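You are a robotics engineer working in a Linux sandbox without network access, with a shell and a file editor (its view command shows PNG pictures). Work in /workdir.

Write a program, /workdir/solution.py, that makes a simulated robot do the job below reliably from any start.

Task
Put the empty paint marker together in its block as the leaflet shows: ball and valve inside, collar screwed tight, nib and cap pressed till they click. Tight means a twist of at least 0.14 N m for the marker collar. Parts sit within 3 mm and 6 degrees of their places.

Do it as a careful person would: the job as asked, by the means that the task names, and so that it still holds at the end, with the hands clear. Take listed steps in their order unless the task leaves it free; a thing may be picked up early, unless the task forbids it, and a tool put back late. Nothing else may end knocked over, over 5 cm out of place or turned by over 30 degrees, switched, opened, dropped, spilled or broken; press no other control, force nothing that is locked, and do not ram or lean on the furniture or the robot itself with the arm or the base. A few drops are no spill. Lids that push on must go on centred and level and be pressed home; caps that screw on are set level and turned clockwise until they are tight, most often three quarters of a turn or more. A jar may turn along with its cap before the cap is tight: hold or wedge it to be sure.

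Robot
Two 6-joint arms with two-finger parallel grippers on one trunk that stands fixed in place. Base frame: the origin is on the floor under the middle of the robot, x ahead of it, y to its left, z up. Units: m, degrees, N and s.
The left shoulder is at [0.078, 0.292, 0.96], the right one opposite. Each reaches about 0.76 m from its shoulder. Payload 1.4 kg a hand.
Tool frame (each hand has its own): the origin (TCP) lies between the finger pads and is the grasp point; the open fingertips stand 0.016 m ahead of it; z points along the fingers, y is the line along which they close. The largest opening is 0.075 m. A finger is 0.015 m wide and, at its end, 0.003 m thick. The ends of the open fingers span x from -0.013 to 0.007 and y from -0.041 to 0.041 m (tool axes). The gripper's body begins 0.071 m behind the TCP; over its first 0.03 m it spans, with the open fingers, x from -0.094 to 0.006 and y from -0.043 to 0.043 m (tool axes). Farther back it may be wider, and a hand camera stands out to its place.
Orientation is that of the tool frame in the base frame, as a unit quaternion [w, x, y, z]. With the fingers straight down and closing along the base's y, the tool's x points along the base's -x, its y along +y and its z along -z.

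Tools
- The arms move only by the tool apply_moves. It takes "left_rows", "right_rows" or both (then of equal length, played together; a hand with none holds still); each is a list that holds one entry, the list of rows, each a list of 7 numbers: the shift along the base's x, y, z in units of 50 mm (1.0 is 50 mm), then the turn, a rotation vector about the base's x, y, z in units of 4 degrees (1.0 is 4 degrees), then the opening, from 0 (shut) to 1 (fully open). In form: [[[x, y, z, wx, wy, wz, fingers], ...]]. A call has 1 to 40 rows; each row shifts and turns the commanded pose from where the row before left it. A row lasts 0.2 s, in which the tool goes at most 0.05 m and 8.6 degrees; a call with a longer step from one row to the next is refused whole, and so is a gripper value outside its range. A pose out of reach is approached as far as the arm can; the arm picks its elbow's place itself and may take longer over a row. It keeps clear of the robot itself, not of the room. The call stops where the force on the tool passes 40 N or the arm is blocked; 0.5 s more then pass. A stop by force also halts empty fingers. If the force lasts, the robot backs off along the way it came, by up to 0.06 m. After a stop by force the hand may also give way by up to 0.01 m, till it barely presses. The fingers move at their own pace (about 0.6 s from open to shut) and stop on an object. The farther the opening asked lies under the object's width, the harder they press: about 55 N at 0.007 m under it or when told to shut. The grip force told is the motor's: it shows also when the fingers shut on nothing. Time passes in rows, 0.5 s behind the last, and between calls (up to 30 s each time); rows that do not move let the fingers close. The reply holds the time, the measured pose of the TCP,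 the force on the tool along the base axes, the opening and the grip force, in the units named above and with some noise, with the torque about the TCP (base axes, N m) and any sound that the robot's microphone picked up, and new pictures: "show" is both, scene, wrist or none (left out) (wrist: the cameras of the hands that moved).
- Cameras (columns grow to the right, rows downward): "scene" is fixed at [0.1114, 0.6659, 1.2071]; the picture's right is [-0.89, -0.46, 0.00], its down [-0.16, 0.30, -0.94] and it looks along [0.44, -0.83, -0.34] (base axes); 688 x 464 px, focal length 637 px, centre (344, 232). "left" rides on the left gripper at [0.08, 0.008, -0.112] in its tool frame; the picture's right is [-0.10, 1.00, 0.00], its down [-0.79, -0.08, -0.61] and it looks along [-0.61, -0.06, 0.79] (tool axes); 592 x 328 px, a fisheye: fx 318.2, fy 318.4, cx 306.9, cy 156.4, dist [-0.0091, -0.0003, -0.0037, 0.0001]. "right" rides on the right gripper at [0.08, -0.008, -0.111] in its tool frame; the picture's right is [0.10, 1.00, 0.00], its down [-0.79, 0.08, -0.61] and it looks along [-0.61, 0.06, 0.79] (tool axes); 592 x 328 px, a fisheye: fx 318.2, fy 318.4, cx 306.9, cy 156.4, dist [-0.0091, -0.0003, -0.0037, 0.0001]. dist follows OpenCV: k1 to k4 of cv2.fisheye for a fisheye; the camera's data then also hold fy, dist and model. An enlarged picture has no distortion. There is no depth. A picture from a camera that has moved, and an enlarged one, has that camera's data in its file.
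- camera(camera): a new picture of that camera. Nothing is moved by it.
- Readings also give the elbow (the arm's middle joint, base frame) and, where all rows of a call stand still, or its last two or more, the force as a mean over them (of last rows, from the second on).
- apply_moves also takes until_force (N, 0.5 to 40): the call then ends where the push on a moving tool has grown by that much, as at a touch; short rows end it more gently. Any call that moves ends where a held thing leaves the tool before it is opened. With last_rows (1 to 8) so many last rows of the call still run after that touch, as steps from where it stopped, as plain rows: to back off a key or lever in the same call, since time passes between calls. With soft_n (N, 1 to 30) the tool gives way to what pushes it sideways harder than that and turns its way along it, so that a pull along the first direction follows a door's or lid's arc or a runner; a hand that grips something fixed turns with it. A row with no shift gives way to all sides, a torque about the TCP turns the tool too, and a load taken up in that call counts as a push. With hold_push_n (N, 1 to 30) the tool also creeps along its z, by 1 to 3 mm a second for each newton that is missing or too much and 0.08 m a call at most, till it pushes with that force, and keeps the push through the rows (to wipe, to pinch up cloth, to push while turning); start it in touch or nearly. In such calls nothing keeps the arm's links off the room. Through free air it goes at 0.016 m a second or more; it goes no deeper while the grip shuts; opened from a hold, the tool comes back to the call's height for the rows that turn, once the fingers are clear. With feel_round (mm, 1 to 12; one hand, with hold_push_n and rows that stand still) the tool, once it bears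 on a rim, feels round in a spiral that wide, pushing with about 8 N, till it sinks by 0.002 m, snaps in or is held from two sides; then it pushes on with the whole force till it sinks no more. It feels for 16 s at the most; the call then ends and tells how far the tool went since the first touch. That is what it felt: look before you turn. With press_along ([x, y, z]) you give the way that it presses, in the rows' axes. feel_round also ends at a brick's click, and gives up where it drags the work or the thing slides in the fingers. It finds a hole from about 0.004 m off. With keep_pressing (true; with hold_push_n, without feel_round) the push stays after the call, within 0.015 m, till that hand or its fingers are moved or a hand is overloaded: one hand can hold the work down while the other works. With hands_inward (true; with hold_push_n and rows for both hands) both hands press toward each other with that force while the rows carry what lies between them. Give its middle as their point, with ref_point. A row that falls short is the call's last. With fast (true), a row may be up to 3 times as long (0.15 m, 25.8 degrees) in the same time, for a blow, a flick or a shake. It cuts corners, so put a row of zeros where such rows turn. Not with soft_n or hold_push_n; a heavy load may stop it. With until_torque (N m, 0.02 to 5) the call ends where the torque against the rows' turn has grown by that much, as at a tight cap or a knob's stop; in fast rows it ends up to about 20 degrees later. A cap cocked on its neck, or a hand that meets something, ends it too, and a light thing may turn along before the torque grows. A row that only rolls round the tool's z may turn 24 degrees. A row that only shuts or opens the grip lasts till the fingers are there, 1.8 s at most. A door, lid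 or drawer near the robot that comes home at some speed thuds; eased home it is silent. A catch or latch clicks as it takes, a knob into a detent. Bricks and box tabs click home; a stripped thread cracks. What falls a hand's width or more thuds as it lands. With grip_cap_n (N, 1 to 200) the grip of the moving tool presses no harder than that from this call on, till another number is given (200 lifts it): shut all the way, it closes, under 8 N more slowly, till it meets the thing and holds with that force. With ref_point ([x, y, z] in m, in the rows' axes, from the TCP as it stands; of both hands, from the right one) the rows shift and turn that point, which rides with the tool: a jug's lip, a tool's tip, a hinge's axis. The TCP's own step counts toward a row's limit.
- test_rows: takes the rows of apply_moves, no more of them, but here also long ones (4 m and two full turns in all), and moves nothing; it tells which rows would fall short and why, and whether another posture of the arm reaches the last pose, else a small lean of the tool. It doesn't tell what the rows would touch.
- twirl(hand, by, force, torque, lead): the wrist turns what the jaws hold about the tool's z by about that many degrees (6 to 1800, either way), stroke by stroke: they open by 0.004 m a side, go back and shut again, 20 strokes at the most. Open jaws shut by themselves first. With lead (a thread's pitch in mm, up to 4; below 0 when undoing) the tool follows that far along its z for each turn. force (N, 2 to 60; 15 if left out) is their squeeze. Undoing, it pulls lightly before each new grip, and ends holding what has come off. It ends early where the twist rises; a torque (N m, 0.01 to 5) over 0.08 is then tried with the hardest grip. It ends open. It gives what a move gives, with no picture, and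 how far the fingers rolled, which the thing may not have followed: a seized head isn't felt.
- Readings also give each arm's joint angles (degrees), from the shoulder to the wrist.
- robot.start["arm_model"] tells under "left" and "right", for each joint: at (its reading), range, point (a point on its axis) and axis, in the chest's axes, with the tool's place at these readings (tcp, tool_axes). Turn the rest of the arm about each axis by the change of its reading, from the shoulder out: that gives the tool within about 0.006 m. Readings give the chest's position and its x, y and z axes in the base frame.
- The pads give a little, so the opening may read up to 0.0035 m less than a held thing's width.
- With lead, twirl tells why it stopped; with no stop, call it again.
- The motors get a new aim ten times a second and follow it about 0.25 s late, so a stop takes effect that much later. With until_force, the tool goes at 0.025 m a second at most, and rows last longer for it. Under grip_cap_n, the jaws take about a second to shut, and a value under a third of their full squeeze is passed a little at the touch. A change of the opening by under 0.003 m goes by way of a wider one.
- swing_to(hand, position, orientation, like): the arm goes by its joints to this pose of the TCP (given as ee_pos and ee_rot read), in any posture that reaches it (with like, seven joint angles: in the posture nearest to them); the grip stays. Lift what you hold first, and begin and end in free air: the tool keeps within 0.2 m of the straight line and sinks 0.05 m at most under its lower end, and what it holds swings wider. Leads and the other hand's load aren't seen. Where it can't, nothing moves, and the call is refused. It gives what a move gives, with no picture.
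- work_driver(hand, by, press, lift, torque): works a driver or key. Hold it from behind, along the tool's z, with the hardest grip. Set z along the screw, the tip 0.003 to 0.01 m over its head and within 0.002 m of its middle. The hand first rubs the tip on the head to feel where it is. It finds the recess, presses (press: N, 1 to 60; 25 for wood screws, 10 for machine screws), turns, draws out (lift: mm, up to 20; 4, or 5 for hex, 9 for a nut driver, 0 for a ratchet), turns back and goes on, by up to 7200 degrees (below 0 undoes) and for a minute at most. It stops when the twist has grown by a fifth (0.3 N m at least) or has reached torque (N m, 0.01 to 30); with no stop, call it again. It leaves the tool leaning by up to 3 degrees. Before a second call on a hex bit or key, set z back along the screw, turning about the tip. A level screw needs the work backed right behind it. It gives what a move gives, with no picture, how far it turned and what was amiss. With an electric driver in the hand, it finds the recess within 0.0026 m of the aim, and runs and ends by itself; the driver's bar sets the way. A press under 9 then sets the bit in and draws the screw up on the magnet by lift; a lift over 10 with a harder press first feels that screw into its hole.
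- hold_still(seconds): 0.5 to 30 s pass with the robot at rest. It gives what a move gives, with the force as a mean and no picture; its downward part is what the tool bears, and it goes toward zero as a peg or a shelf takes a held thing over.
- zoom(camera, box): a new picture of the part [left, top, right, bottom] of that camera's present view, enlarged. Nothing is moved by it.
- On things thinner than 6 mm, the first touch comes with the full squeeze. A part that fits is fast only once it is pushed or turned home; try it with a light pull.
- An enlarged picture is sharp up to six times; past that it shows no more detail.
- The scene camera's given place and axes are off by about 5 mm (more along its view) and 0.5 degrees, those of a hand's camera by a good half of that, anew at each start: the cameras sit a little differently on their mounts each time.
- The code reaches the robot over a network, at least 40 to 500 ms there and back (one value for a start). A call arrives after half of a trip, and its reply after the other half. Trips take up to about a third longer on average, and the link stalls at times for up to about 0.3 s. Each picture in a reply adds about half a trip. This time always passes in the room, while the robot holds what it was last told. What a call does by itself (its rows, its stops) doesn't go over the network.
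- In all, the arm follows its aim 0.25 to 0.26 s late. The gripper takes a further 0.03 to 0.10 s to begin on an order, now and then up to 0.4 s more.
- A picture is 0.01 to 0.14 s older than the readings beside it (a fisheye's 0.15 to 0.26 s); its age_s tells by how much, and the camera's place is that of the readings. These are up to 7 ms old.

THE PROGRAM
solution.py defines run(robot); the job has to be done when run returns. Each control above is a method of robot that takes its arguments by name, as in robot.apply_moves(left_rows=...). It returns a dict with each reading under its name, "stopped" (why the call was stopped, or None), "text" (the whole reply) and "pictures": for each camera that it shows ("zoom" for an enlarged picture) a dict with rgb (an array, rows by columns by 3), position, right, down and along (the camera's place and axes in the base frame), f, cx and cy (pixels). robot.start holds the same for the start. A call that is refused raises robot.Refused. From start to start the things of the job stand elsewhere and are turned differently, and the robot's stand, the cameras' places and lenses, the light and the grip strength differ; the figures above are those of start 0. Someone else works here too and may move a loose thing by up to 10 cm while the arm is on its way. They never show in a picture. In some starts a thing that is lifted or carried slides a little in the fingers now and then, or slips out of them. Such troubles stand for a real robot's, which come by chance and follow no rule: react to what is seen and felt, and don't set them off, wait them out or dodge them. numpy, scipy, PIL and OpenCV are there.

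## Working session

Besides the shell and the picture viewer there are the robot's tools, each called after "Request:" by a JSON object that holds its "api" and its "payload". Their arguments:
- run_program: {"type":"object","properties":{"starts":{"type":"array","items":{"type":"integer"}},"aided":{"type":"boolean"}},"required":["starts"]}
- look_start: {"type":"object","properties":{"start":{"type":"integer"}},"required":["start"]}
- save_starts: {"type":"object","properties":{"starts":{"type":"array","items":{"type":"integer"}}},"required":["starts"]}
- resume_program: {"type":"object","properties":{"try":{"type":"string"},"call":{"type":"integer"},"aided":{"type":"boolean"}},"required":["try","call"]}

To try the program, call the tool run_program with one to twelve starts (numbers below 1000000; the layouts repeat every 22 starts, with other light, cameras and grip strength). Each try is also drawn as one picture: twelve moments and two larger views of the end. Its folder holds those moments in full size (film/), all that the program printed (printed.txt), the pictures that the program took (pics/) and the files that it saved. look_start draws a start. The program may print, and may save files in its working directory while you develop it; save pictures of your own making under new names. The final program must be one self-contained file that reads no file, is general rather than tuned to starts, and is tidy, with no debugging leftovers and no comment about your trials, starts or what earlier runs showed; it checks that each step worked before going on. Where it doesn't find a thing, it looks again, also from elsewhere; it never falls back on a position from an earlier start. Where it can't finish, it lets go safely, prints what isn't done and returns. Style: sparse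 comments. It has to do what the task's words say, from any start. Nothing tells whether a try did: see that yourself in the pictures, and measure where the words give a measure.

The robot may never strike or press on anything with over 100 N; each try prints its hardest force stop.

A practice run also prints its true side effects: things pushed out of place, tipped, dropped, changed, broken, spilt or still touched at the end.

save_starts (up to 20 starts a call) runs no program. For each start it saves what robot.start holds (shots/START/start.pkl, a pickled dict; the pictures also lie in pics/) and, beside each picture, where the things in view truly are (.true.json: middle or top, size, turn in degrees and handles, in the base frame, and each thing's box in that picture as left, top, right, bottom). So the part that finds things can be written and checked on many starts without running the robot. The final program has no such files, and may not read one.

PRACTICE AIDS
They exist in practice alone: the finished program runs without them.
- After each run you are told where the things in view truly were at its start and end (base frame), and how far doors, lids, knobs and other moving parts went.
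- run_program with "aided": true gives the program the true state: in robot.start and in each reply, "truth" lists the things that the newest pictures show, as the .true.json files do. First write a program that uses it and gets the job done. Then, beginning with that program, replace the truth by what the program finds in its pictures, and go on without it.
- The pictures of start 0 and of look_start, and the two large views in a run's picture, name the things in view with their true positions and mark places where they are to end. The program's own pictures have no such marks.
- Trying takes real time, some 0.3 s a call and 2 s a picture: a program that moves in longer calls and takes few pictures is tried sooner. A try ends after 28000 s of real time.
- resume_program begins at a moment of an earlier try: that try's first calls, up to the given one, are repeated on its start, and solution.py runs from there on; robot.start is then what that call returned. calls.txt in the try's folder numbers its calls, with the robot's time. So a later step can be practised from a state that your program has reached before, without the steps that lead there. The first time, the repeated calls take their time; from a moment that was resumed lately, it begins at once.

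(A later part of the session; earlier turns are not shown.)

```bash
cd /workdir && cat dev/job.py
```

```text
# ---------------------------------------------------------------- measuring at the marker

def askew(T):
    return T[2, 2] < math.cos(8 * DEG)


class Gauge:
    def __init__(self, bench):
        self.bench, self.tight = bench, False

    def watch(self, eyes, height):
        """Pictures of the marker at that height, each fitted to the barrel, whose lean is brought up to date."""
        bench, views = self.bench, []
        for eye in eyes:
            known = bench.look(eye).known if eye else bench.scene_known
            views.append(bench.look(eye, apply(bench.barrel, height * UP), 0.055))
            views[-1].known |= known
        rigid = [(BARREL, np.eye(4))] + [(COLLAR.shape, frame(None, COLLAR.seat * UP))] * self.tight
        others = bench.bodies() + [(arm.load[0].shape, arm.pose() @ arm.load[1]) for arm in bench.arms if arm.load]
        placed = [view for view in views if view.known]
        start, play = bench.board, [0.0002, 0.0002, 1e-5]
        if not placed:
            start, play = shifted(start, gap(start, bench.barrel)[:3] * [1, 1, 0]), [0.002, 0.002, 1e-5]
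        terms = [(view, shape, lambda x, T=T: nudge(start, x) @ T) for view in placed or views for shape, T in rigid]
        fit = fit_edges(terms, play + [0.008, 0.008, 1e-4], 0.005, others, 3)
        bench.barrel = nudge(start, fit.x)
        trace('note', 'watch', fit.x * 1000, fit.support, [v.known for v in views])
        for view in views:
            terms = [(view, shape, lambda x, T=T: shifted(bench.barrel, x) @ T) for shape, T in rigid]
            doubt = 0.0004 if view.known else 0.0015
            fit = fit_edges(terms, [doubt] * 3, 3.75 * doubt, others)
            view.pose = shifted(view.pose, -fit.x)
            trace('note', 'unplaced', mean_support(fit), fit.counts, fit.x * 1000) if not view.known else 0
            view.known |= mean_support(fit) > 0.65 and fit.counts.sum() > 80 if placed else mean_support(fit) > 0.45
        return [view for view in views if view.known] or views

    def best_fit(self, views, part, starts, prior, least):
        """The part's pose from the first start that fits well, else from the best. None if none fits."""
        best, bodies = (0.0, None), self.bench.bodies()
        for i, start in enumerate([starts[0], *starts]):
            reaches = (0.005, 0.002, 0.001) if i else (0.0015, 0.001)
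            T, fit = refine(views, part.shape, start, prior, reaches, bodies, 1.5 if part is BALL else 7.0)
            best = max(best, (mean_support(fit), T, fit), key=lambda b: b[0])
            if i and best[0] > 0.65:
                break
        trace('fitted', part.name, views, part.shape, starts[0], best[1], best[2]) if best[0] else 0
        return best[1] if best[0] > least else None

    def held(self, arm):
        """Measures how a part sits in the fingers over the marker."""
        part, hold = arm.load
        eyes, tips = (arm, arm.mate, None), (0, 10, -10, 22, -22)
        prior = [0.003] * 3 + [0.1, 0.1, 0.1 if part is NIB else 1e-4]
        if part is BALL:
            eyes, tips, prior = [arm], [0], [0.0003, 0.0003, 0.001] + [1e-4] * 3
        views = self.watch(eyes, (arm.pose() @ hold)[2, 3] - self.bench.barrel[2, 3] + part.length / 4)
        if not views[0].known:
            raise Trouble('the marker is not seen in its place')
        pads = arm.pose() @ frame(None, TIPS)
        starts = [nudge(pads, np.r_[-sag * UP, tip * DEG * pads[:3, 1]]) @ frame(None, -np.array(TIPS)) @ hold
                  for sag in (0, 0.004, -0.004) for tip in tips]
        T = self.best_fit(views, part, starts, prior, 0.42)
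        if T is None:
            raise Trouble(f'the {part.name} is not seen in the fingers')
        arm.load = part, inv(arm.pose()) @ T

    def seated(self, part, eyes, heights, least=0.42):
        """How far above its seat a part sits in the marker, looked for at these heights. None if it is not there."""
        bench = self.bench
        seat = inv(bench.barrel) @ bench.base(part) @ frame(None, part.seat * UP)
        views = self.watch(eyes, seat[2, 3] + heights[0] + 0.02)
        starts = [bench.barrel @ shifted(seat, height * UP) for height in heights]
        starts += [bench.base(part) @ frame(rot(axis), (part.entry - 0.004) * UP) for axis in circle(17 * DEG, 0, 8)]
        T = self.best_fit(views, part, starts, [0.0003, 0.0003, 0.003, 0.02, 0.02, 1e-4], least)
        if T is None:
            return None
        bench.fitted[part] = inv(bench.barrel) @ T
        trace('note', 'seated', part.name, (bench.fitted[part][2, 3] - seat[2, 3]) * 1000, bench.fitted[part][:2, 2:].ravel() * 1000)
        return bench.fitted[part][2, 3] - seat[2, 3]

    def follow_collar(self, arm, turned):
        """Follows the marker by its collar as the turning hand sees it. Returns how far the collar has yet to sink."""
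        bench = self.bench
        before = bench.barrel @ bench.fitted[COLLAR]
        view = bench.picture(arm, apply(before, COLLAR.middle), 0.055)
        starts = [shifted(before, d) for d in (np.zeros(3), *BEADS * 0.005)]
        T = self.best_fit([view], COLLAR, starts, [0.003, 0.003, 0.001 if turned else 0.003, 0.01, 0.01, 1e-4], 0.5)
        if T is None or askew(T):
            raise Trouble('the collar is not seen upright by the turning hand')
        height = bench.fitted[COLLAR][2, 3] + turned * gap(before, T)[2]
        bench.fitted[COLLAR] = frame(None, height * UP)
        bench.barrel = T @ frame(None, -height * UP)
        trace('note', 'followed', (height - COLLAR.seat) * 1000, gap(bench.board, T) * 1000)
        return height - COLLAR.seat

    def face(self, height, distance, pitch):
        """Yields the hands that can look at the marker like that, the nearer first, each once it is there."""
        bench = self.bench
        spot = apply(bench.barrel, height * UP)
        for arm in sorted(bench.arms, key=lambda a: math.dist(a.kin.point[0], spot)):
            bench.park(arm.mate)
            if bench.go_look(arm, spot, distance, pitch * DEG, None, bench.bodies([BOARD, BARREL, *bench.fitted])):
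                yield arm

    def onlookers(self):
        return [*itertools.islice(self.face(0.11, 0.24, 55), 1), None]

    def ball(self, arm):
        """Tells whether the ball is seen at the bottom of the barrel."""
        bench = self.bench
        seat = shifted(bench.barrel, BALL.seat * UP)
        bench.look(arm)
        view = bench.look(arm, seat[:3, 3], 0.035)
        fits = [refine([view], BALL.shape, shifted(seat, d), [0.002] * 3 + [1e-4] * 3, (0.003, 0.001), step=4.0)[1]
                for d in lattice(0.004, 0.004)]
        trace('note', 'peek', max(map(mean_support, fits)))
        return max(map(mean_support, fits)) > 0.5

    def slot(self, arm):
        """Finds how the collar's slot is turned. Tells whether it was seen."""
        bench = self.bench
        self.watch([arm], 0.11)
        view = bench.picture(arm, apply(bench.base(NIB), NIB.entry * UP), 0.025)
        disc = np.vstack([circle(r, 45, 72) for r in np.arange(5, 10.1, 0.5)]) * MM
        tone = view.sample(view.soft, view.project(apply(bench.base(NIB), disc)))
        odd = np.minimum(np.abs(np.log((tone + 4) / (np.median(tone[-72:], 0) + 4))).mean(1), 0.4)
        score, yaw = max((np.corrcoef(odd, (np.abs(disc @ rot(yaw * UP))[:, :2] < [0.0079, 0.0054]).all(1))[0, 1], yaw)
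                         for yaw in np.arange(0, 180, 2) * DEG)
        T = bench.base(NIB) @ level(0, 0, 0, yaw)
        T = refine([view], SLOT, T, [0.0003] * 3 + [1e-3, 1e-3, 0.1], (0.001,), step=4.0)[0]
        trace('note', 'slot', score, bearing(T[:3, 0]) / DEG)
        if score > 0.6:
            bench.fitted[COLLAR] = level(0, 0, COLLAR.seat, bearing((inv(bench.barrel) @ T)[:3, 0]))
        return score > 0.6


# ---------------------------------------------------------------- the job

class Job:
    def __init__(self, robot):
        self.robot, self.bench = robot, Bench(robot)
        self.scout, self.planner, self.gauge = Scout(self.bench), Planner(self.bench), Gauge(self.bench)
        self.origin, self.handled = None, set()

    def heard(self, sound):
        """How often a sound was heard since the last part was picked up."""
        return sum(arm.heard.count(sound) for arm in self.bench.arms)

    def clicked(self):
        return self.heard('snap') > self.heard('pop')

    def recheck(self, arm, part):
        bench = self.bench
        bench.look(arm)
        view = bench.look(arm, apply(bench.places[part], part.middle), 0.042)
        if view.sees(apply(bench.places[part], part.shape.points), bench.bodies([part, BOARD])).mean() < 0.3:
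            return
        T, support = rest_fit([view], part, bench.places[part], bench.bodies())
        trace('fitted', 'recheck', [view], part.shape, bench.places[part], T, Fit(0, 0, support, 0))
        if support < 0.42:
            raise Trouble(f'the {part.name} is no longer where it was')
        bench.places[part] = T

    def pick(self, part, grasp):
        bench, arm = self.bench, grasp.arm
        trace('note', 'pick', part.name, arm.name, grasp.hold[2], grasp[2:])
        bench.park(arm.mate)
        bench.go(arm, shifted(bench.places[part] @ grasp.hold, grasp.away), grasp.gape)
        self.recheck(arm, part)
        arm.exit = grasp.gape, grasp.away
        arm.glide(shifted(bench.places[part] @ grasp.hold, 0.25 * grasp.away))
        self.recheck(arm, part)
        T = bench.places[part] @ grasp.hold
        arm.glide(T, 0.003, free=False)
        arm.settle(T, (0, 0, 0.012), 0.0008, 0.0008)
        arm.grip(0.0, 12)
        if not 0.7 * grasp.width - 0.001 < arm.opening < grasp.width + (0.001 if part is BALL else 0.005):
            raise Trouble(f'the fingers missed the {part.name}')
        arm.grip(0.0, 15 if part is BALL else 35)
        trace('note', 'gripped', part.name, arm.opening)
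        self.handled.add(part)
        arm.heard = arm.mate.heard = ''
        perched, place = self.perched(part), bench.places.pop(part)
        self.origin = place, grasp
        arm.load = part, inv(arm.pose()) @ place
        if perched:
            # Set upright as it rises, it cannot wedge on the marker.
            arm.glide(nudge(place, np.r_[0.008 * UP, np.cross(place[:3, 2], UP)]) @ inv(arm.load[1]), 0.002)
        arm.glide(shifted(arm.pose(), 0.1 * grasp.away + 0.01 * UP), 0.004)
        arm.glide(shifted(T, grasp.away))
        arm.exit = None

    def set_down(self, place, grasp):
        bench, arm = self.bench, grasp.arm
        part, hold = arm.load
        T = place @ grasp.hold
        T = shifted(T, max(0.0, part.shape.lowest(place) - part.shape.lowest(T @ hold)) * UP)
        if arm.exit:
            arm.glide(shifted(arm.pose(), arm.exit[1]))
            arm.exit = None
        bench.park(arm.mate)
        bench.go(arm, shifted(T, grasp.away))
        bench.look(arm)
        arm.exit = grasp.gape, grasp.away
        arm.glide(shifted(T, 0.1 * grasp.away + 0.008 * UP))
        arm.glide(shifted(T, -0.0005 * UP), 0.002, free=False)
        bench.places[part] = place
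        arm.withdraw()

    def perched(self, part):
        return part in self.bench.places and self.bench.places[part][2, 3] > self.bench.board[2, 3] + 0.07

    def fetch(self, part):
        """Picks a part up so that it can be put in, by way of a better place if need be. Returns the arm."""
        bench, planner = self.bench, self.planner
        for patience in (7, 12, math.inf):
            perched = self.perched(part)
            T = bench.places[part] if perched else self.scout.locate(part)
            onward = planner.deliverable(part, T)
            cost, grasp = planner.choose(part, T, onward)
            trace('note', 'cost', cost)
            detour = cost > patience and not perched and planner.detour(part, T, onward)
            if not detour:
                break
            self.pick(part, detour[0])
            self.set_down(*detour[1:])
        if grasp is None:
            raise Trouble(f'found no way to pick up the {part.name}')
        self.pick(part, grasp)
        return grasp.arm

    def bring(self, arm, part):
        """Carries a part over the marker and has the other hand watch. Returns the tool's pose by the part's height."""
        bench, watcher = self.bench, arm.mate
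        room = bench.obstacles(arm, [BARREL, *bench.fitted], False)
        goal = self.planner.delivery(arm, part, inv(arm.load[1]), room)[1]
        if goal is None:
            raise Trouble(f'the {part.name} cannot be brought over the marker')
        goal = inv(bench.base(part)) @ goal

        def above(height, aside=(0, 0)):
            T = bench.base(part) @ shifted(goal, (*aside, height)) @ inv(arm.load[1])
            if arm.reach(T, 0.0) is None:
                raise Trouble(f'the {part.name} has turned too far in the fingers')
            return T
        bench.go(arm, above(part.hover + 0.018))
        if part is not BALL:
            spot = apply(bench.base(part), (part.entry - 0.02) * UP)
            own, ahead = bearing(spot - apply(arm.pose(), arm.mount[:3, 3])), bearing(spot - watcher.kin.point[0])
            side = min((own + 90 * DEG, own - 90 * DEG), key=lambda a: abs(wrap(a - ahead)))
            hands = [(hand_shape(round(arm.opening / MM)), shifted(above(0), -drop * UP)) for drop in (0.01, 0.025)]
            bench.go_look(watcher, spot, 0.24, 60 * DEG, side, bench.bodies([BARREL, *bench.fitted]) + hands)
        return above

    def foot(self, arm):
        """Where the held part's foot is, from the place at which it enters."""
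        part, hold = arm.load
        return (inv(self.bench.base(part)) @ arm.pose() @ hold)[:3, 3] - part.entry * UP

    def entered(self, arm, depth=0.0035):
        foot = self.foot(arm)
        return foot[2] < -depth and np.linalg.norm(foot[:2]) < 0.008

    def centre(self, arm, above, aside=(0, 0)):
        part, hold = arm.load
        arm.settle(above(0.0018, aside), hold[:3, 3], 0.6 * part.leeway, 1.2 * part.leeway, lambda: self.entered(arm))

    def aim(self, arm, above):
        """Keeps the held part just over its opening, till the cameras see it centred there."""
        part = arm.load[0]
        for tries in range(5):
            self.centre(arm, above)
            if self.entered(arm):
                return
            self.gauge.held(arm)
            trace('note', 'aimed', self.foot(arm) * 1000)
            if np.linalg.norm(self.foot(arm)[:2]) < part.leeway + 0.0004 * tries:
                return
        raise Trouble(f'the {part.name} could not be centred')

    def pass_nib(self, arm, above):
        """Brings the cap's mouth down past the tip of the nib."""
        tip = NIB.seat + NIB.length - CAP.entry
        for _ in range(5):
            arm.settle(above(tip + 0.004), arm.load[1][:3, 3], 0.001, 0.002)
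            arm.nod(tip - 0.008 - self.foot(arm)[2])
            trace('note', 'pass', self.foot(arm) * 1000)
            if self.foot(arm)[2] < tip - 0.004:
                return
            arm.nod(tip + 0.006 - self.foot(arm)[2])
            self.gauge.held(arm)
        raise Trouble('the cap catches on the nib')

    def enter(self, arm, above):
        """Dips the held part, lifting it and trying a little aside wherever it catches, till it sinks in."""
        # The barrel gives way in its block, so the collar, which has the least play, is rubbed to and fro on the neck.
        swings = (0, 0.005, -0.01, 0.01, -0.01, 0.005) if arm.load[0] is COLLAR else (0, 0)
        for dips in range(18):
            if dips % 3:
                self.centre(arm, above, 0.0003 * math.sqrt(dips - 1) * rot(2.4 * dips * UP)[:2, 0])
            else:
                self.aim(arm, above)
            for aside in swings:
                if not self.entered(arm):
                    arm.nod(-0.005 - self.foot(arm)[2], aside)
                    trace('note', 'swing', aside, self.foot(arm) * 1000)
            trace('note', 'dip', self.foot(arm) * 1000)
            if self.entered(arm):
                return
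            arm.nod(0.0018 - self.foot(arm)[2])
        raise Trouble(f'the {arm.load[0].name} catches on the rim')

    def lower(self, arm, above):
        """Lets the part that has entered down in short steps, as far as it goes easily."""
        depth, heights = arm.load[0].depth, [1.0] * 3 + [self.foot(arm)[2]]
        while 0.001 - depth < heights[-1] < heights[-4] - 0.001:
            arm.glide(above(max(heights[-1] - 0.004, -depth - 0.001)), 0.001, free=False)
            heights.append(self.foot(arm)[2])
            trace('note', 'lower', self.foot(arm) * 1000)

    def release(self, arm):
        """Lets a part go over the marker, where it counts as an obstacle till it has been looked for."""
        part, hold = arm.load
        self.bench.fitted[part] = inv(self.bench.barrel) @ arm.pose() @ hold
        arm.withdraw()

    def confirm(self, part, eyes):
        """Looks whether a part that has left the fingers is in the marker. One that sticks out is noted as loose."""
        bench, gauge = self.bench, self.gauge
        if part is BALL:
            inside = next(map(gauge.ball, gauge.face(0.008, 0.25, 0)), part in bench.fitted and self.heard('thud'))
            bench.fitted[part], height = frame(None, part.seat * UP), 0.0 if inside else None
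        else:
            heights = [0.007 * (part is COLLAR), *np.arange(0, part.entry - part.seat + 0.003, 0.005)]
            height = gauge.seated(part, eyes or gauge.onlookers(), heights, 0.5)
        if height is not None or self.perched(part):
            bench.places.pop(part, None)
        if height is None:
            bench.fitted.pop(part, None)
        elif height > part.rest or askew(bench.fitted[part]):
            bench.places[part] = bench.barrel @ bench.fitted.pop(part)
        return part in bench.fitted

    def put_in(self, part):
        gauge = self.gauge
        if part is NIB and not self.perched(part) and not any(map(gauge.slot, gauge.face(0.136, 0.21, 25))):
            raise Trouble('the slot in the collar is not seen')
        arm = self.fetch(part)
        above = self.bring(arm, part)
        arm.glide(above(part.hover), 0.004)
        gauge.held(arm)
        arm.exit = arm.opening + 0.012, 0.03 * UP
        if part is CAP:
            self.pass_nib(arm, above)
        arm.glide(above(0.003), 0.002)
        if part is BALL:
            self.aim(arm, above)
        else:
            self.enter(arm, above)
            self.lower(arm, above)
        self.release(arm)
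        if not self.confirm(part, (arm, arm.mate, None)):
            raise Trouble(f'the {part.name} did not go in')

    def height(self, part, eyes, guesses):
        """How far above its seat a part in the marker is."""
        height = self.gauge.seated(part, eyes, guesses)
        if height is None:
            raise Trouble(f'the {part.name} is not seen in the marker')
        return height

    def hold_barrel(self, arm, grip):
        bench = self.bench
        back = -0.035 * (bench.barrel @ grip)[:3, 2]
        bench.go(arm, shifted(bench.barrel @ grip, back), 0.042)
        arm.exit = 0.042, back
        for share in (0.4, 0):
            bench.look(arm)
            arm.glide(shifted(bench.barrel @ grip, share * back), 0.004)
        arm.settle(bench.barrel @ grip, TIPS, 0.0007, 0.003)
        arm.grip(0.0, 55)
        if abs(arm.opening - 0.025) > 0.005:
            raise Trouble('the fingers missed the barrel')

    @staticmethod
    def hold_collar(arm, force):
        arm.grip(0.0, force)
        trace('note', 'collar grip', arm.opening * 1000)
        if abs(arm.opening - 0.022) > 0.005:
            raise Trouble('the fingers missed the collar')

    def tighten(self, arm, arc, yaw, last, idle):
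        """Turns on in short steps with a firm grip till the stroke ends. Tells whether the collar came tight."""
        self.hold_collar(arm, 42)
        twist = firm = 0.0
        while yaw > last + 2 * DEG:
            step = min((8 if twist < 0.1 else 3) * DEG, yaw - last)
            arm.sweep(arc(yaw, yaw - step, 4.1 * DEG), rest=False)
            yaw -= step
            twist = arm.torque[2] - np.interp(yaw, *np.transpose(idle or [(0, 0.1)]))
            firm = firm + step if twist > 0.17 else 0.0
            trace('note', 'twist', twist, arm.mate.torque[2])
            if twist > 0.28 or firm > 20 * DEG:
                return True
        return False

    def screw(self):
        """Runs the collar down with a light grip, then tightens it by the measured twist."""
        bench, gauge = self.bench, self.gauge
        self.scout.review()
        holder, grip, turner, tilt, first, last = self.planner.twist()
        self.hold_barrel(holder, grip)

        def stance(yaw):
            return bench.barrel @ holding(TURN_AT, yaw, tilt, TIPS)

        def arc(a, b, step=7 * DEG):
            return [stance(yaw) for yaw in np.linspace(a, b, int(abs(b - a) / step) + 2)[1:]]
        bench.go(turner, shifted(stance(first), 0.03 * UP), TURN_GAPE)
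        bench.look(turner)
        idle, tight, left = [], False, gauge.follow_collar(turner, False) / LEAD
        turner.exit = TURN_GAPE, 0.03 * UP
        turner.glide(stance(first))
        for _ in range(int(5 * 2 * math.pi / (first - last))):
            turner.settle(stance(first), TIPS, 0.001, 0.0025)
            if left < first - last + 50 * DEG:
                tight = self.tighten(turner, arc, first, last, idle)
            elif idle:
                self.hold_collar(turner, 14)
                turner.sweep(arc(first, last), rest=False)
                left *= turner.torque[2] - idle[0][1] < 0.09
                trace('note', 'end', turner.torque[2])
            else:
                self.hold_collar(turner, 14)
                for end in np.arange(first, last + 0.01, -10 * DEG) - 10 * DEG:
                    turner.sweep(arc(end + 10 * DEG, end), rest=False)
                    idle.insert(0, (end, min(turner.torque[2], 0.12)))
                trace('note', 'idle', np.array(idle)[:, 1])
            turner.relax(TURN_GAPE)
            if tight:
                break
            turner.sweep(arc(last, first))
            left = min(left - (first - last), gauge.follow_collar(turner, True) / LEAD)
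        turner.withdraw()
        holder.withdraw()
        self.scout.review()
        if self.height(COLLAR, gauge.onlookers(), [0.0, 0.004, 0.008]) > 0.0012 or not tight:
            raise Trouble('the collar has not run down its thread')
        bench.fitted[COLLAR], gauge.tight = frame(None, COLLAR.seat * UP), True

    def press(self, part):
        """Presses a part down, harder step by step, till it clicks."""
        bench, pops = self.bench, self.heard('pop')
        if self.clicked():
            return
        grasp = self.planner.pressing(part)
        if grasp is None:
            raise Trouble(f'found no way to press the {part.name}')
        arm = grasp.arm
        bench.park(*bench.arms)
        bench.go(arm, shifted(bench.barrel @ bench.fitted[part] @ grasp.hold, grasp.away), grasp.gape)
        self.height(part, [arm, None], [0.001, 0.006])
        T = bench.barrel @ bench.fitted[part]
        arm.exit = grasp.gape, grasp.away
        arm.glide(T @ grasp.hold, 0.004)
        arm.settle(T @ grasp.hold, PINCHES[0][0], 0.0008, 0.001)
        arm.grip(0.0, 200)
        q = arm.q + arm.lead(0)
        push = arm.effort(arm.q, T[:3, 3])
        for force in range(2, 25, 2):
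            arm.send([q + push * force] * 3)
            trace('note', 'press', force)
            if self.clicked():
                break
        arm.withdraw()
        self.height(part, [arm, None], [0.0, 0.005])
        # A part that has clicked before and stays silent under the full push is home too.
        if not (self.clicked() or self.heard('snap') and self.heard('pop') == pops):
            raise Trouble(f'the {part.name} did not click home')

    def install(self, part):
        self.scout.review()
        if part not in self.handled or not self.confirm(part, None):
            self.put_in(part)
        if part is COLLAR:
            self.screw()
        elif part.base:
            self.press(part)

    def recover(self):
        """Sets down what is held, unless it is in the marker already, lets go and brings both arms clear."""
        for arm in sorted(self.bench.arms, key=lambda a: -a.pose()[2, 3]):
            if arm.load:
                arm.grip(0.0)
                # The collar and the cap may have taken hold, and would then lift the barrel out.
                inside = self.entered(arm, -0.007) if arm.load[0] in (COLLAR, CAP) else self.entered(arm)
                if inside:
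                    self.release(arm)
                elif arm.opening > 0.004:
                    self.set_down(*self.origin)
            arm.withdraw()
        self.bench.park(*self.bench.arms)

    def attempt(self, action):
        try:
            action()
        except (Trouble, self.robot.Refused, ValueError, cv2.error) as trouble:
            print(trouble)
            trace('trouble', trouble)
            return False
        return True

    def persist(self, action, tries=6):
        for _ in range(tries):
            if self.attempt(action):
                return True
            any(self.attempt(self.recover) for _ in range(3))
        return False
```

View /workdir/runs/057_start257/film.png

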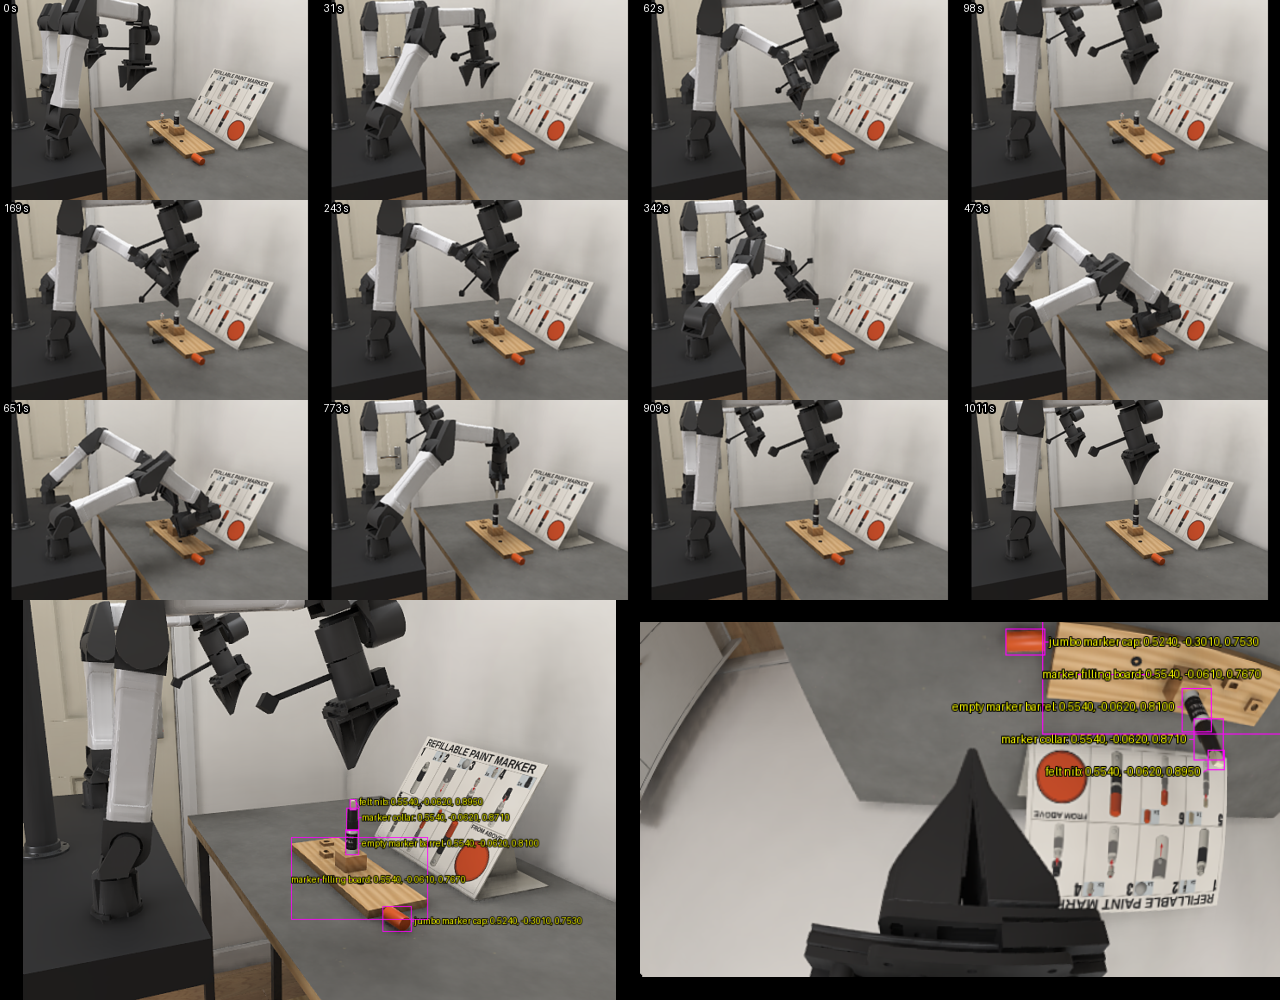

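```bash
cd /workdir && sed -n '480,672p' runs/057_start257/calls.txt | awk '{printf "%s:%s:%s  ", $1,$2,substr($4,1,4)} END{print ""}'; ls runs/057_start257 runs/057_start257/film; ls runs/057_start257/pics | grep png | tail -130 | tr '\n' ' '; cat dev/around.py; cat dev/show.py
```

```text
480:744.7:appl  481:750.0:appl  482:750.8:appl  483:750.9:zoom  484:751.2:zoom  485:754.0:appl  486:754.8:appl  487:755.0:zoom  488:755.2:zoom  489:757.8:appl  490:760.2:appl  491:761.2:appl  492:763.5:appl  493:766.1:appl  494:772.7:appl  495:778.2:appl  496:780.3:appl  497:781.1:appl  498:781.2:zoom  499:781.5:zoom  500:781.7:zoom  501:782.0:zoom  502:782.2:zoom  503:784.8:appl  504:785.9:appl  505:786.9:appl  506:788.0:appl  507:788.1:zoom  508:788.3:zoom  509:788.5:zoom  510:788.7:zoom  511:789.0:zoom  512:790.5:appl  513:791.5:appl  514:792.5:appl  515:793.5:appl  516:794.5:appl  517:795.6:appl  518:796.6:appl  519:797.7:appl  520:798.7:appl  521:799.7:appl  522:799.9:zoom  523:800.1:zoom  524:800.3:zoom  525:800.5:zoom  526:800.8:zoom  527:802.5:appl  528:804.8:appl  529:805.6:appl  530:806.8:appl  531:809.3:appl  532:810.1:appl  533:810.2:zoom  534:810.4:zoom  535:810.6:zoom  536:810.9:zoom  537:811.1:zoom  538:817.6:appl  539:822.3:appl  540:827.0:appl  541:827.8:appl  542:828.0:zoom  543:828.2:zoom  544:828.5:zoom  545:831.6:appl  546:833.0:appl  547:834.1:appl  548:835.1:appl  549:836.1:appl  550:837.6:appl  551:838.6:appl  552:839.6:appl  553:840.8:appl  554:841.9:appl  555:843.1:appl  556:844.5:appl  557:845.6:appl  558:846.8:appl  559:848.0:appl  560:849.4:appl  561:850.4:appl  562:851.7:appl  563:854.3:appl  564:855.3:appl  565:856.1:swin  566:856.9:swin  567:861.6:appl  568:862.5:appl  569:862.6:zoom  570:862.8:zoom  571:863.1:zoom  572:867.7:appl  573:868.5:appl  574:868.7:zoom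  575:868.9:zoom  576:869.1:zoom  577:873.7:appl  578:874.5:appl  579:874.6:zoom  580:874.8:zoom  581:875.1:zoom  582:879.7:appl  583:884.9:appl  584:885.8:appl  585:885.9:zoom  586:886.1:zoom  587:886.4:zoom  588:891.6:appl  589:892.4:appl  590:892.5:zoom  591:892.8:zoom  592:893.0:zoom  593:897.7:appl  594:898.5:appl  595:898.6:zoom  596:898.9:zoom  597:899.1:zoom  598:903.2:appl  599:904.1:appl  600:904.2:zoom  601:904.4:zoom  602:904.7:zoom  603:909.2:appl  604:914.4:appl  605:915.3:appl  606:915.4:zoom  607:915.6:zoom  608:915.9:zoom  609:921.1:appl  610:921.9:appl  611:922.0:zoom  612:922.2:zoom  613:922.5:zoom  614:927.1:appl  615:928.0:appl  616:928.1:zoom  617:928.3:zoom  618:928.5:zoom  619:932.9:appl  620:933.7:appl  621:933.9:zoom  622:934.1:zoom  623:934.4:zoom  624:938.9:appl  625:944.2:appl  626:945.0:appl  627:945.1:zoom  628:945.4:zoom  629:945.7:zoom  630:950.9:appl  631:951.7:appl  632:951.8:zoom  633:952.1:zoom  634:952.3:zoom  635:956.9:appl  636:957.7:appl  637:958.0:zoom  638:958.2:zoom  639:958.4:zoom  640:962.9:appl  641:963.8:appl  642:963.9:zoom  643:964.2:zoom  644:964.5:zoom  645:969.1:appl  646:974.4:appl  647:975.2:appl  648:975.3:zoom  649:975.5:zoom  650:975.9:zoom  651:981.0:appl  652:981.9:appl  653:982.0:zoom  654:982.2:zoom  655:982.5:zoom  656:987.2:appl  657:988.1:appl  658:988.2:zoom  659:988.4:zoom  660:988.7:zoom  661:993.0:appl  662:993.9:appl  663:994.0:zoom  664:994.2:zoom  665:994.5:zoom  666:999.2:appl  667:1004.4:appl  668:1005.2:appl  669:1005.4:zoom  670:1005.6:zoom  671:1005.9:zoom  672:1011.0:appl  
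runs/057_start257:
calls.txt
film
film.png
pics
printed.txt
solution.py

runs/057_start257/film:
00_0s.png
01_31s.png
02_62s.png
03_98s.png
04_169s.png
05_243s.png
06_342s.png
07_473s.png
08_651s.png
09_773s.png
10_909s.png
11_1011s.png
320_zoom.png 321_zoom.png 322_zoom.png 323_zoom.png 324_zoom.png 328_zoom.png 329_zoom.png 330_zoom.png 331_zoom.png 334_zoom.png 338_zoom.png 345_zoom.png 346_zoom.png 366_zoom.png 375_zoom.png 382_zoom.png 391_zoom.png 398_zoom.png 407_zoom.png 415_zoom.png 422_zoom.png 430_zoom.png 437_zoom.png 456_zoom.png 475_zoom.png 498_zoom.png 499_zoom.png 500_zoom.png 501_zoom.png 504_zoom.png 505_zoom.png 506_zoom.png 509_zoom.png 510_zoom.png 511_zoom.png 512_zoom.png 515_zoom.png 516_zoom.png 517_zoom.png 522_zoom.png 523_zoom.png 526_zoom.png 527_zoom.png 531_zoom.png 532_zoom.png 535_zoom.png 536_zoom.png 547_zoom.png 548_zoom.png 549_zoom.png 550_zoom.png 551_zoom.png 556_zoom.png 557_zoom.png 558_zoom.png 559_zoom.png 560_zoom.png 571_zoom.png 572_zoom.png 573_zoom.png 574_zoom.png 575_zoom.png 582_zoom.png 583_zoom.png 584_zoom.png 585_zoom.png 586_zoom.png 592_zoom.png 593_zoom.png 594_zoom.png 620_zoom.png 621_zoom.png 622_zoom.png 625_zoom.png 626_zoom.png 627_zoom.png 630_zoom.png 631_zoom.png 632_zoom.png 636_zoom.png 637_zoom.png 638_zoom.png 641_zoom.png 642_zoom.png 643_zoom.png 646_zoom.png 647_zoom.png 648_zoom.png 651_zoom.png 652_zoom.png 653_zoom.png 658_zoom.png 659_zoom.png 660_zoom.png 663_zoom.png 664_zoom.png 665_zoom.png 668_zoom.png 669_zoom.png 670_zoom.png 673_zoom.png 674_zoom.png 675_zoom.png 679_zoom.png 680_zoom.png 681_zoom.png 684_zoom.png 685_zoom.png 686_zoom.png 690_zoom.png 691_zoom.png 692_zoom.png 695_zoom.png 696_zoom.png 697_zoom.png 701_zoom.png 702_zoom.png 703_zoom.png 706_zoom.png 707_zoom.png 708_zoom.png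 711_zoom.png 712_zoom.png 713_zoom.png 716_zoom.png 717_zoom.png 718_zoom.png 722_zoom.png 723_zoom.png 724_zoom.png import sys,glob
d='runs/'+sys.argv[1]; calls=[l.split() for l in open(d+'/calls.txt') if l[0].isdigit()]
P=sorted(glob.glob(d+'/pics/*.png'))
k=[i for i,c in enumerate(calls) if c[-1] in('zoom','camera')]; pic=dict(zip(k,range(len(P)-len(k),len(P))))
print(' '.join(f"{c[0]}:{float(c[1]):.0f}s:"+(f"P{pic[i]}{P[pic[i]].split('_')[-1][0]}" if i in pic else c[-1][0]) for i,c in enumerate(calls) if int(sys.argv[2])<=int(c[0])<=int(sys.argv[3])))
import sys,glob,cv2,numpy as np
sys.path.insert(0,'dev'); from mont import montage
d=glob.glob('runs/'+sys.argv[1]+'*')[0] if not sys.argv[1].count('_') else 'runs/'+sys.argv[1]
P=sorted(glob.glob(d+'/pics/*.png')); ims=[];lab=[]
import json
for k in sys.argv[3:]:
    if k[0]=='f':
        f=glob.glob(d+'/f%03d_*.jpg'%int(k[1:]))[0]; im=cv2.imread(f)[...,::-1]
        for i in range(0,im.shape[1],592): ims.append(im[:,i:i+592]); lab.append(f.split('/')[-1])
    elif k[0]=='m':
        f=sorted(glob.glob(d+'/film/*'))[int(k[1:])]; ims.append(cv2.imread(f)[...,::-1]); lab.append(f.split('/')[-1])
    else:
        f=P[int(k)]; im=cv2.imread(f)[...,::-1]; im=(255*(im/255.)**.7).astype(np.uint8)
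        if json.load(open(f[:-3]+'json'))['down'][2]>0: im=im[::-1,::-1]
        ims.append(im); lab.append(f.split('/')[-1])
S=int(sys.argv[2]); ims=[cv2.resize(np.ascontiguousarray(i),None,fx=S/max(i.shape),fy=S/max(i.shape),interpolation=cv2.INTER_AREA) for i in ims]
montage(ims,min(len(ims),1600//S),'dev/m1.png',1,lab)
```

```bash
cd /workdir && cat dev/arm.py; cat dev/main.py; cat dev/build.sh; cat dev/e15.py
```

```text
# ---------------------------------------------------------------- one arm

class Trouble(Exception):
    """A step did not work out."""


def camera_pose(picture):
    u, _, vt = np.linalg.svd(np.array([picture['right'], picture['down'], picture['along']]).T)
    return frame(u @ vt, picture['position'])


@functools.lru_cache(maxsize=None)
def hand_spheres(opening, eye):
    """Spheres (x, y, z, r) that cover the hand; its opening and its camera's y are in mm."""
    z, heel, thick = np.array(FINGER, float)[::-1].T
    rows = []
    for h in (16, 12, 8, 3, -3, -9, -17, -26, -36, -44, -51, -66):
        back, t = np.interp(h, z, heel), np.interp(h, z, thick)
        for x in np.linspace(6, back, int((6 - back) / (4 if h > 0 else 9)) + 1):
            rows += [(x, side * (opening / 2 + y), h, 0) for side in (-1, 1) for y in (0, t)]
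    rows += [(x, y, -78, 12) for x in (-84, -64, -44, -24, -4) for y in (-34, -12, 12, 34)]
    rows += [(x, y, -62, 7) for x in range(-90, 1, 15) for y in (-36, 36)]
    rows += [(-44, 0, h, 33) for h in (-105, -130, -155, -180)] + [(-82, y, -100, 16) for y in (-8, 8)]
    return np.array(rows + [(x, eye * x / 80, -122, 10) for x in range(-5, 70, 14)] + [(87, eye, -122, 17)]) * MM


class Arm:
    """Moves one arm past its joints' friction and keeps a model of where its hand truly is."""

    UNITS, GRAIN = np.repeat([[50 * MM, 4 * DEG], [0.1 * MM, 0.01 * DEG]], 3, 1)
    # Per joint: the dead band either way, N m per radian, and the scatter of where it stops.
    PLAY = np.array([[0.38, 1.2, 0.8, 0.95, 0.7, 0.65], [0.38, 1.55, 1.3, 1.0, 0.7, 0.7]]) * DEG
    STIFFNESS = np.array([80.0, 80.0, 80.0, 10.0, 10.0, 10.0])
    SCATTER = np.array([0.07, 0.12, 0.14, 0.09, 0.06, 0.06]) * DEG
    # The spread of the unknowns: joint offsets, the tool's shift and turn, the stand's shift, sag.
    BIAS = np.r_[np.array([1.5, 1.0, 1.0, 2.5, 2.0, 2.5]) * DEG, [0.0012] * 3, [0.3 * DEG] * 3, [0.012] * 3,
                 0.02, 0.02, 0.05, 0.05]

    def __init__(self, robot, name):
        start = robot.start
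        self.robot, self.name = robot, name
        self.kin = Kinematics(start['arm_model'][name], np.round(start['chest position'], 3))
        self.eye = 8 if name == 'left' else -8
        self.heard, self.shunned, self.in_step, self.q = '', [], True, np.zeros(6)
        self.read(start)
        self.command, self.aim = self.kin.fk(self.q), self.q
        self.jaw = self.opening
        self.play, self.kick = self.PLAY.copy(), np.tile([2.4, 1.6, 1.5, 1.5, 1.6, 1.65], (2, 1))
        self.mount = inv(self.command) @ camera_pose(start['pictures'][name])
        self.bias, self.doubt = np.zeros(len(self.BIAS)), np.diag(self.BIAS ** 2)
        self.checked_at = self.q
        self.load = self.exit = self.mate = None

    def read(self, reply):
        before, self.q = self.q, read_joints(self.kin, reply, self.name)
        self.astir = np.abs(self.q - before).max() > 0.5 * DEG
        self.opening = reply[self.name + '_opening']
        self.torque = np.array(reply[self.name + '_torque'])
        self.reply = reply

    def pose(self, q=None, bias=None):
        q, b = self.q if q is None else q, self.bias if bias is None else bias
        sag = np.r_[0, b[15:], 0] * (self.kin.jacobian(q)[1][2] + [0, 0.42, 0.28, 0.06, 0, 0])
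        return frame(None, b[12:15]) @ self.kin.fk(q + b[:6] + sag) @ nudge(np.eye(4), b[6:12])

    def rough_joints(self, T):
        b = self.bias
        return self.kin.rough_ik(frame(None, -b[12:15]) @ T @ inv(nudge(np.eye(4), b[6:12]))) - b[:6]

    def reach(self, T, margin):
        """Rough joint readings for a true pose, or None if it is out of reach."""
        q = self.rough_joints(T)
        return q if self.slack(q) > margin else None

    def joints(self, T):
        goal = T
        for _ in range(4):
            goal = nudge(goal, gap(self.pose(self.rough_joints(goal)), T))
        return np.clip(self.rough_joints(goal), self.kin.low + DEG, self.kin.high - DEG)

    def slack(self, q):
        """How far a posture is from the joints' ends, a straight elbow, a folded wrist and the robot itself."""
        kin = self.kin
        slack = min((q - kin.low).min(), (kin.high - q).min(), (q[2] + kin.bend - 8 * DEG) / 3,
                    (math.pi / 2 - abs(q[4] - math.pi / 2)) / 3)
        return min(slack, self.body_room(q) * DEG / 0.002) if slack > 0 and q[2] > 95 * DEG else slack

    def body_room(self, q):
        """How far the hand is from the space that the robot keeps free round its upper arm and its shelf."""
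        T, _, (_, shoulder, elbow, *_) = self.kin.chain(q)
        hand, bone, shelf = hand_spheres(42, self.eye), elbow - shoulder, STAND.pieces[0]
        at = apply(T, hand[:, :3])
        nearest = shoulder + np.clip((at - shoulder) @ bone / (bone @ bone), 0, 1)[:, None] * bone
        return min(np.linalg.norm(at - nearest, axis=1).min() - 0.075,
                   (np.linalg.norm(at - np.clip(at, shelf.min(0), shelf.max(0)), axis=1) - hand[:, 3]).min() - 0.011)

    def spheres(self, q, opening, load=None, pose=None):
        T, _, p = self.kin.chain(q + self.bias[:6])
        wrist = apply(T, self.kin.wrist)
        links = np.vstack([np.linspace(p[1], p[2], 5)[1:], np.linspace(p[2], p[3], 6)[1:],
                           wrist + 0.06 * unit(p[4] - wrist)]) + self.bias[12:15]
        T = frame(None, self.bias[12:15]) @ T @ nudge(np.eye(4), self.bias[6:12]) if pose is None else pose
        hand = hand_spheres(round(opening / MM), self.eye)
        if load:
            hand = np.vstack([hand, np.pad(apply(load[1], load[0].shape.points[::2]), ((0, 0), (0, 1)))])
        return np.vstack([np.c_[links, np.full(len(links), 0.047)], np.c_[apply(T, hand[:, :3]), hand[:, 3]]])

    def camera_model(self):
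        """The camera's pose, how it depends on the biases, and its covariance."""
        C = self.pose() @ self.mount
        H = np.stack([gap(C, self.pose(None, self.bias + d) @ self.mount) / 1e-4
                      for d in np.eye(len(self.bias)) * 1e-4], 1)
        drift = min(np.linalg.norm(self.q - self.checked_at), 0.7)
        self.doubt[:6, :6] += np.eye(6) * drift * (0.06 * DEG) ** 2
        self.checked_at = self.q
        J = H[:, :6]
        return C, H, H @ self.doubt @ H.T + J @ J.T * (0.04 * DEG) ** 2 + np.diag([1e-8] * 6)

    def correct(self, H, S, shift, info):
        gain = self.doubt @ H.T @ np.linalg.inv(S)
        self.bias = self.bias + gain @ shift
        self.doubt = self.doubt - gain @ (S - np.linalg.inv(np.linalg.inv(S) + info)) @ gain.T

    def send(self, aims, **options):
        """Plays joint aims, one to a row."""
        rows = []
        for q in aims:
            T = self.kin.fk(np.clip(q, self.kin.low + 0.3 * DEG, self.kin.high - 0.3 * DEG))
            d = gap(self.command, T)
            n = int(max(np.linalg.norm(d[:3]) / 0.045, np.linalg.norm(d[3:]) / (8 * DEG))) + 1
            step = np.round(d / n / self.GRAIN) * self.GRAIN
            rows += [[*(step / self.UNITS).tolist(), float(np.clip(self.jaw / FULL, 0, 1))]] * n
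            self.command = nudge(self.command, n * step)
        self.aim = aims[-1]
        for i in range(0, len(rows), 40):
            reply = self.robot.apply_moves(**{self.name + '_rows': [rows[i:i + 40]]}, **options)
            self.read(reply)
            self.mate.read(reply)
            self.heard += str(reply.get('heard', ''))
            trace('sent', self, reply)
            if reply['stopped'] or 'out of reach' in reply['text']:
                self.shunned.append(aims[-1])
                for arm in (self, self.mate):
                    arm.command, arm.aim, arm.in_step = arm.kin.fk(arm.q), arm.q, False
                    arm.resync()
                raise Trouble(f'the {self.name} arm fell short: {reply["stopped"] or "out of reach"}')

    def calm(self):
        """Waits till the arm stands still: stretched out, it trails its aim past the end of a call."""
        for _ in range(4):
            if self.astir:
                self.send([self.aim])

    def resync(self):
        """Rows count from the commanded pose, which a stop resets. This gives it a known value again."""
        x, y, z, w = Rotation.from_matrix(self.command[:3, :3]).as_quat().tolist()
        with contextlib.suppress(self.robot.Refused):
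            self.read(self.robot.swing_to(hand=self.name, position=self.command[:3, 3].tolist(),
                                          orientation=[w, x, y, z], like=self.reply[self.name + '_joint angles']))
            self.in_step = not self.reply['stopped']

    def lead(self, way):
        """How far each joint's aim has to run ahead of it to move it that way, or to leave it at rest."""
        ahead, behind = self.play
        return (ahead - behind + np.sign(way) * (ahead + behind)) / 2

    def follow(self, path, rest=True, free=True):
        """Runs along joint waypoints, leading each joint by its dead band, which is learnt from moves in free air."""
        start, aims, way = self.q, [], np.zeros(6)
        for before, q in zip([start] + path, path):
            way = np.where(np.abs(q - before) > 0.02 * DEG, np.sign(q - before), way)
            aims.append(q + self.lead(way))
        self.send(aims + aims[-1:] * 2 + [path[-1] + self.lead(0)] * rest)
        if not self.in_step:
            self.resync()
        elif rest and free:
            short = np.clip((path[-1] - self.q) * way, -0.6 * DEG, 0.6 * DEG)
            for j in np.flatnonzero((path[-1] - start) * way > 0.5 * DEG):
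                self.play[int(way[j] < 0), j] += 0.35 * short[j]
            self.play = np.clip(self.play, 0.4 * self.PLAY, 1.6 * self.PLAY)

    def effort(self, q, point):
        """The offsets of the joints' aims that press down on a point with one newton."""
        J = self.kin.jacobian(q + self.bias[:6])[1]
        return J.T @ np.r_[-UP, np.cross(UP, point - self.pose(q)[:3, 3])] / self.STIFFNESS

    def tap(self, dq):
        """Shifts joints by less than their dead band, with one short pulse."""
        start, rest, side = self.q, self.lead(0), (np.int8(dq < 0), np.arange(6))
        self.send([start + rest + (self.lead(dq) - rest) * self.kick[side] + 1.3 * dq, start + rest])
        share = np.clip((self.q - start) / (dq + 1e-9), 0, 2.5)
        self.kick[side] = np.clip(self.kick[side] + (dq != 0) * 0.13 * (1 - share), 0.9, 3.0)

    def glide(self, T, pace=0.008, **manner):
        """Moves straight to a true pose, at that many metres a row."""
        start = self.pose()
        d = gap(start, T)
        n = int(max(np.linalg.norm(d[:3]) / pace, np.linalg.norm(d[3:]) / (pace * 8))) + 1
        self.sweep([nudge(start, d * t) for t in np.linspace(0, 1, n + 1)[1:]], **manner)

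    def sweep(self, poses, **manner):
        self.follow([self.joints(T) for T in poses], **manner)

    def nod(self, rise, aside=0.0):
        """Raises the hand by the shoulder alone, so that it strays little, and swings it aside by the base joint."""
        J = self.kin.jacobian(self.q)[1]
        swings = np.linspace(0, aside, int(abs(aside) / 0.0015) + 2)[1:] / np.linalg.norm(J[:2, 0])
        self.follow([self.q + np.r_[swing, rise / J[2, 1], np.zeros(4)] for swing in swings], free=rise > 0)

    def settle(self, T, point, across, height, done=lambda: False):
        """Brings a point of the hand to its place, each time with as few joints as will do."""
        weight = 1 / np.array([across, across, height] + [1.5 * DEG] * 3)
        tip, lowest = frame(None, point), 0.003
        if self.reach(T, 0.0) is None:
            raise Trouble(f'the {self.name} arm cannot reach its goal')
        for attempt in range(24):
            now = self.pose()
            error = gap(now @ tip, T @ tip)
            # A hand that never gets lower rests on something.
            lowest = np.clip(-error[2], 0, lowest)
            error[2] += lowest * (attempt > 4)
            error *= weight
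            size = max(np.linalg.norm(error[:2]), abs(error[2]), np.linalg.norm(error[3:]))
            if size < max(1, attempt / 8) or done():
                trace('settled', self, attempt, error / weight)
                return
            J = self.kin.jacobian(self.q + self.bias[:6])[1]
            J[:3] += np.cross(J[3:].T, now[:3, :3] @ tip[:3, 3]).T
            J *= weight[:, None]
            options = []
            for used in itertools.product((0.0, 1.0), repeat=6):
                A = J * used
                dq = np.linalg.solve(A.T @ A + np.eye(6) / (5 * DEG) ** 2, A.T @ error)
                cost = ((A @ dq - error) ** 2).sum() + ((A * self.SCATTER) ** 2).sum() + dq @ dq / (5 * DEG) ** 2
                options.append((cost, used, dq))
            dq = min(options[1:])[2]
            if np.abs(dq).max() < 0.7 * DEG and abs(dq[0]) < 0.15 * DEG:
                self.tap(dq)
            else:
                self.follow([self.q + dq])
        trace('settled', self, attempt, error / weight)
        self.shunned.append(self.q)
        self.in_step = False
        raise Trouble(f'the {self.name} hand does not get to its place')

    def grip(self, opening, force=None):
        self.jaw = opening
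        self.send([self.aim] * 2, **({} if force is None else {'grip_cap_n': force}))

    def relax(self, opening):
        """Takes the strain out of the joints, then opens the fingers."""
        self.send([self.q + self.lead(0)])
        self.grip(opening, 200)

    def withdraw(self):
        """Lets go and leaves a tight spot by the way that was noted on going in."""
        self.load = None
        if self.exit:
            opening, shift = self.exit
            self.relax(opening)
            self.glide(shifted(self.pose(), shift), 0.006)
            self.exit = None


def run(robot):
    job = Job(robot)
    steps = ['put the ball in', 'put the valve in', 'screw the collar on tight', 'press the nib in', 'press the cap on']
    for i, part in enumerate(PARTS):
        if not job.persist(functools.partial(job.install, part)):
            print('Not done:', ', '.join(steps[i:]))
            return
    print('The marker is put together.' if job.persist(job.recover) else 'Not done: bring the hands clear')
#!/bin/bash
cd /workdir; cat dev/{kin,vis,shapes,find,parts,arm,bench,survey,plan,job,dbg,$1}.py > solution.py
import glob
RESUME=None
def run(robot):
    robot=Counter(robot); first=0
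    if RESUME: J=restore(glob.glob('/workdir/runs/%s/ck_%s.pkl'%RESUME)[0],robot); first=int(RESUME[1][0])
    else: J=Job(robot)
    count=collections.Counter()
    def hook(name):
        f=getattr(Job,name)
        def g(self,*a):
            key=f'{i}{name[:3]}'; count[key]+=1
            checkpoint(key+str(count[key]),robot,self); return f(self,*a)
        setattr(Job,name,g)
    for n in ('install','screw','press'): hook(n)
    try:
        for i,part in list(enumerate(PARTS))[first:]:
            if RESUME and i==first and RESUME[1][1:4]!='ins' and J.attempt(J.screw if i==2 else functools.partial(J.press,part)): continue
            say('####',part.name,'cpu',int(time.process_time()))
            if not J.persist(functools.partial(J.install,part)): say('FAILED',part.name); print('FAILED',part.name); break
        else: say('DONE',J.persist(J.recover))
    except Exception:
        import traceback; say('CRASH',traceback.format_exc()); print('CRASH')
    pickle.dump(SENT,open('sent.pkl','wb'))
```

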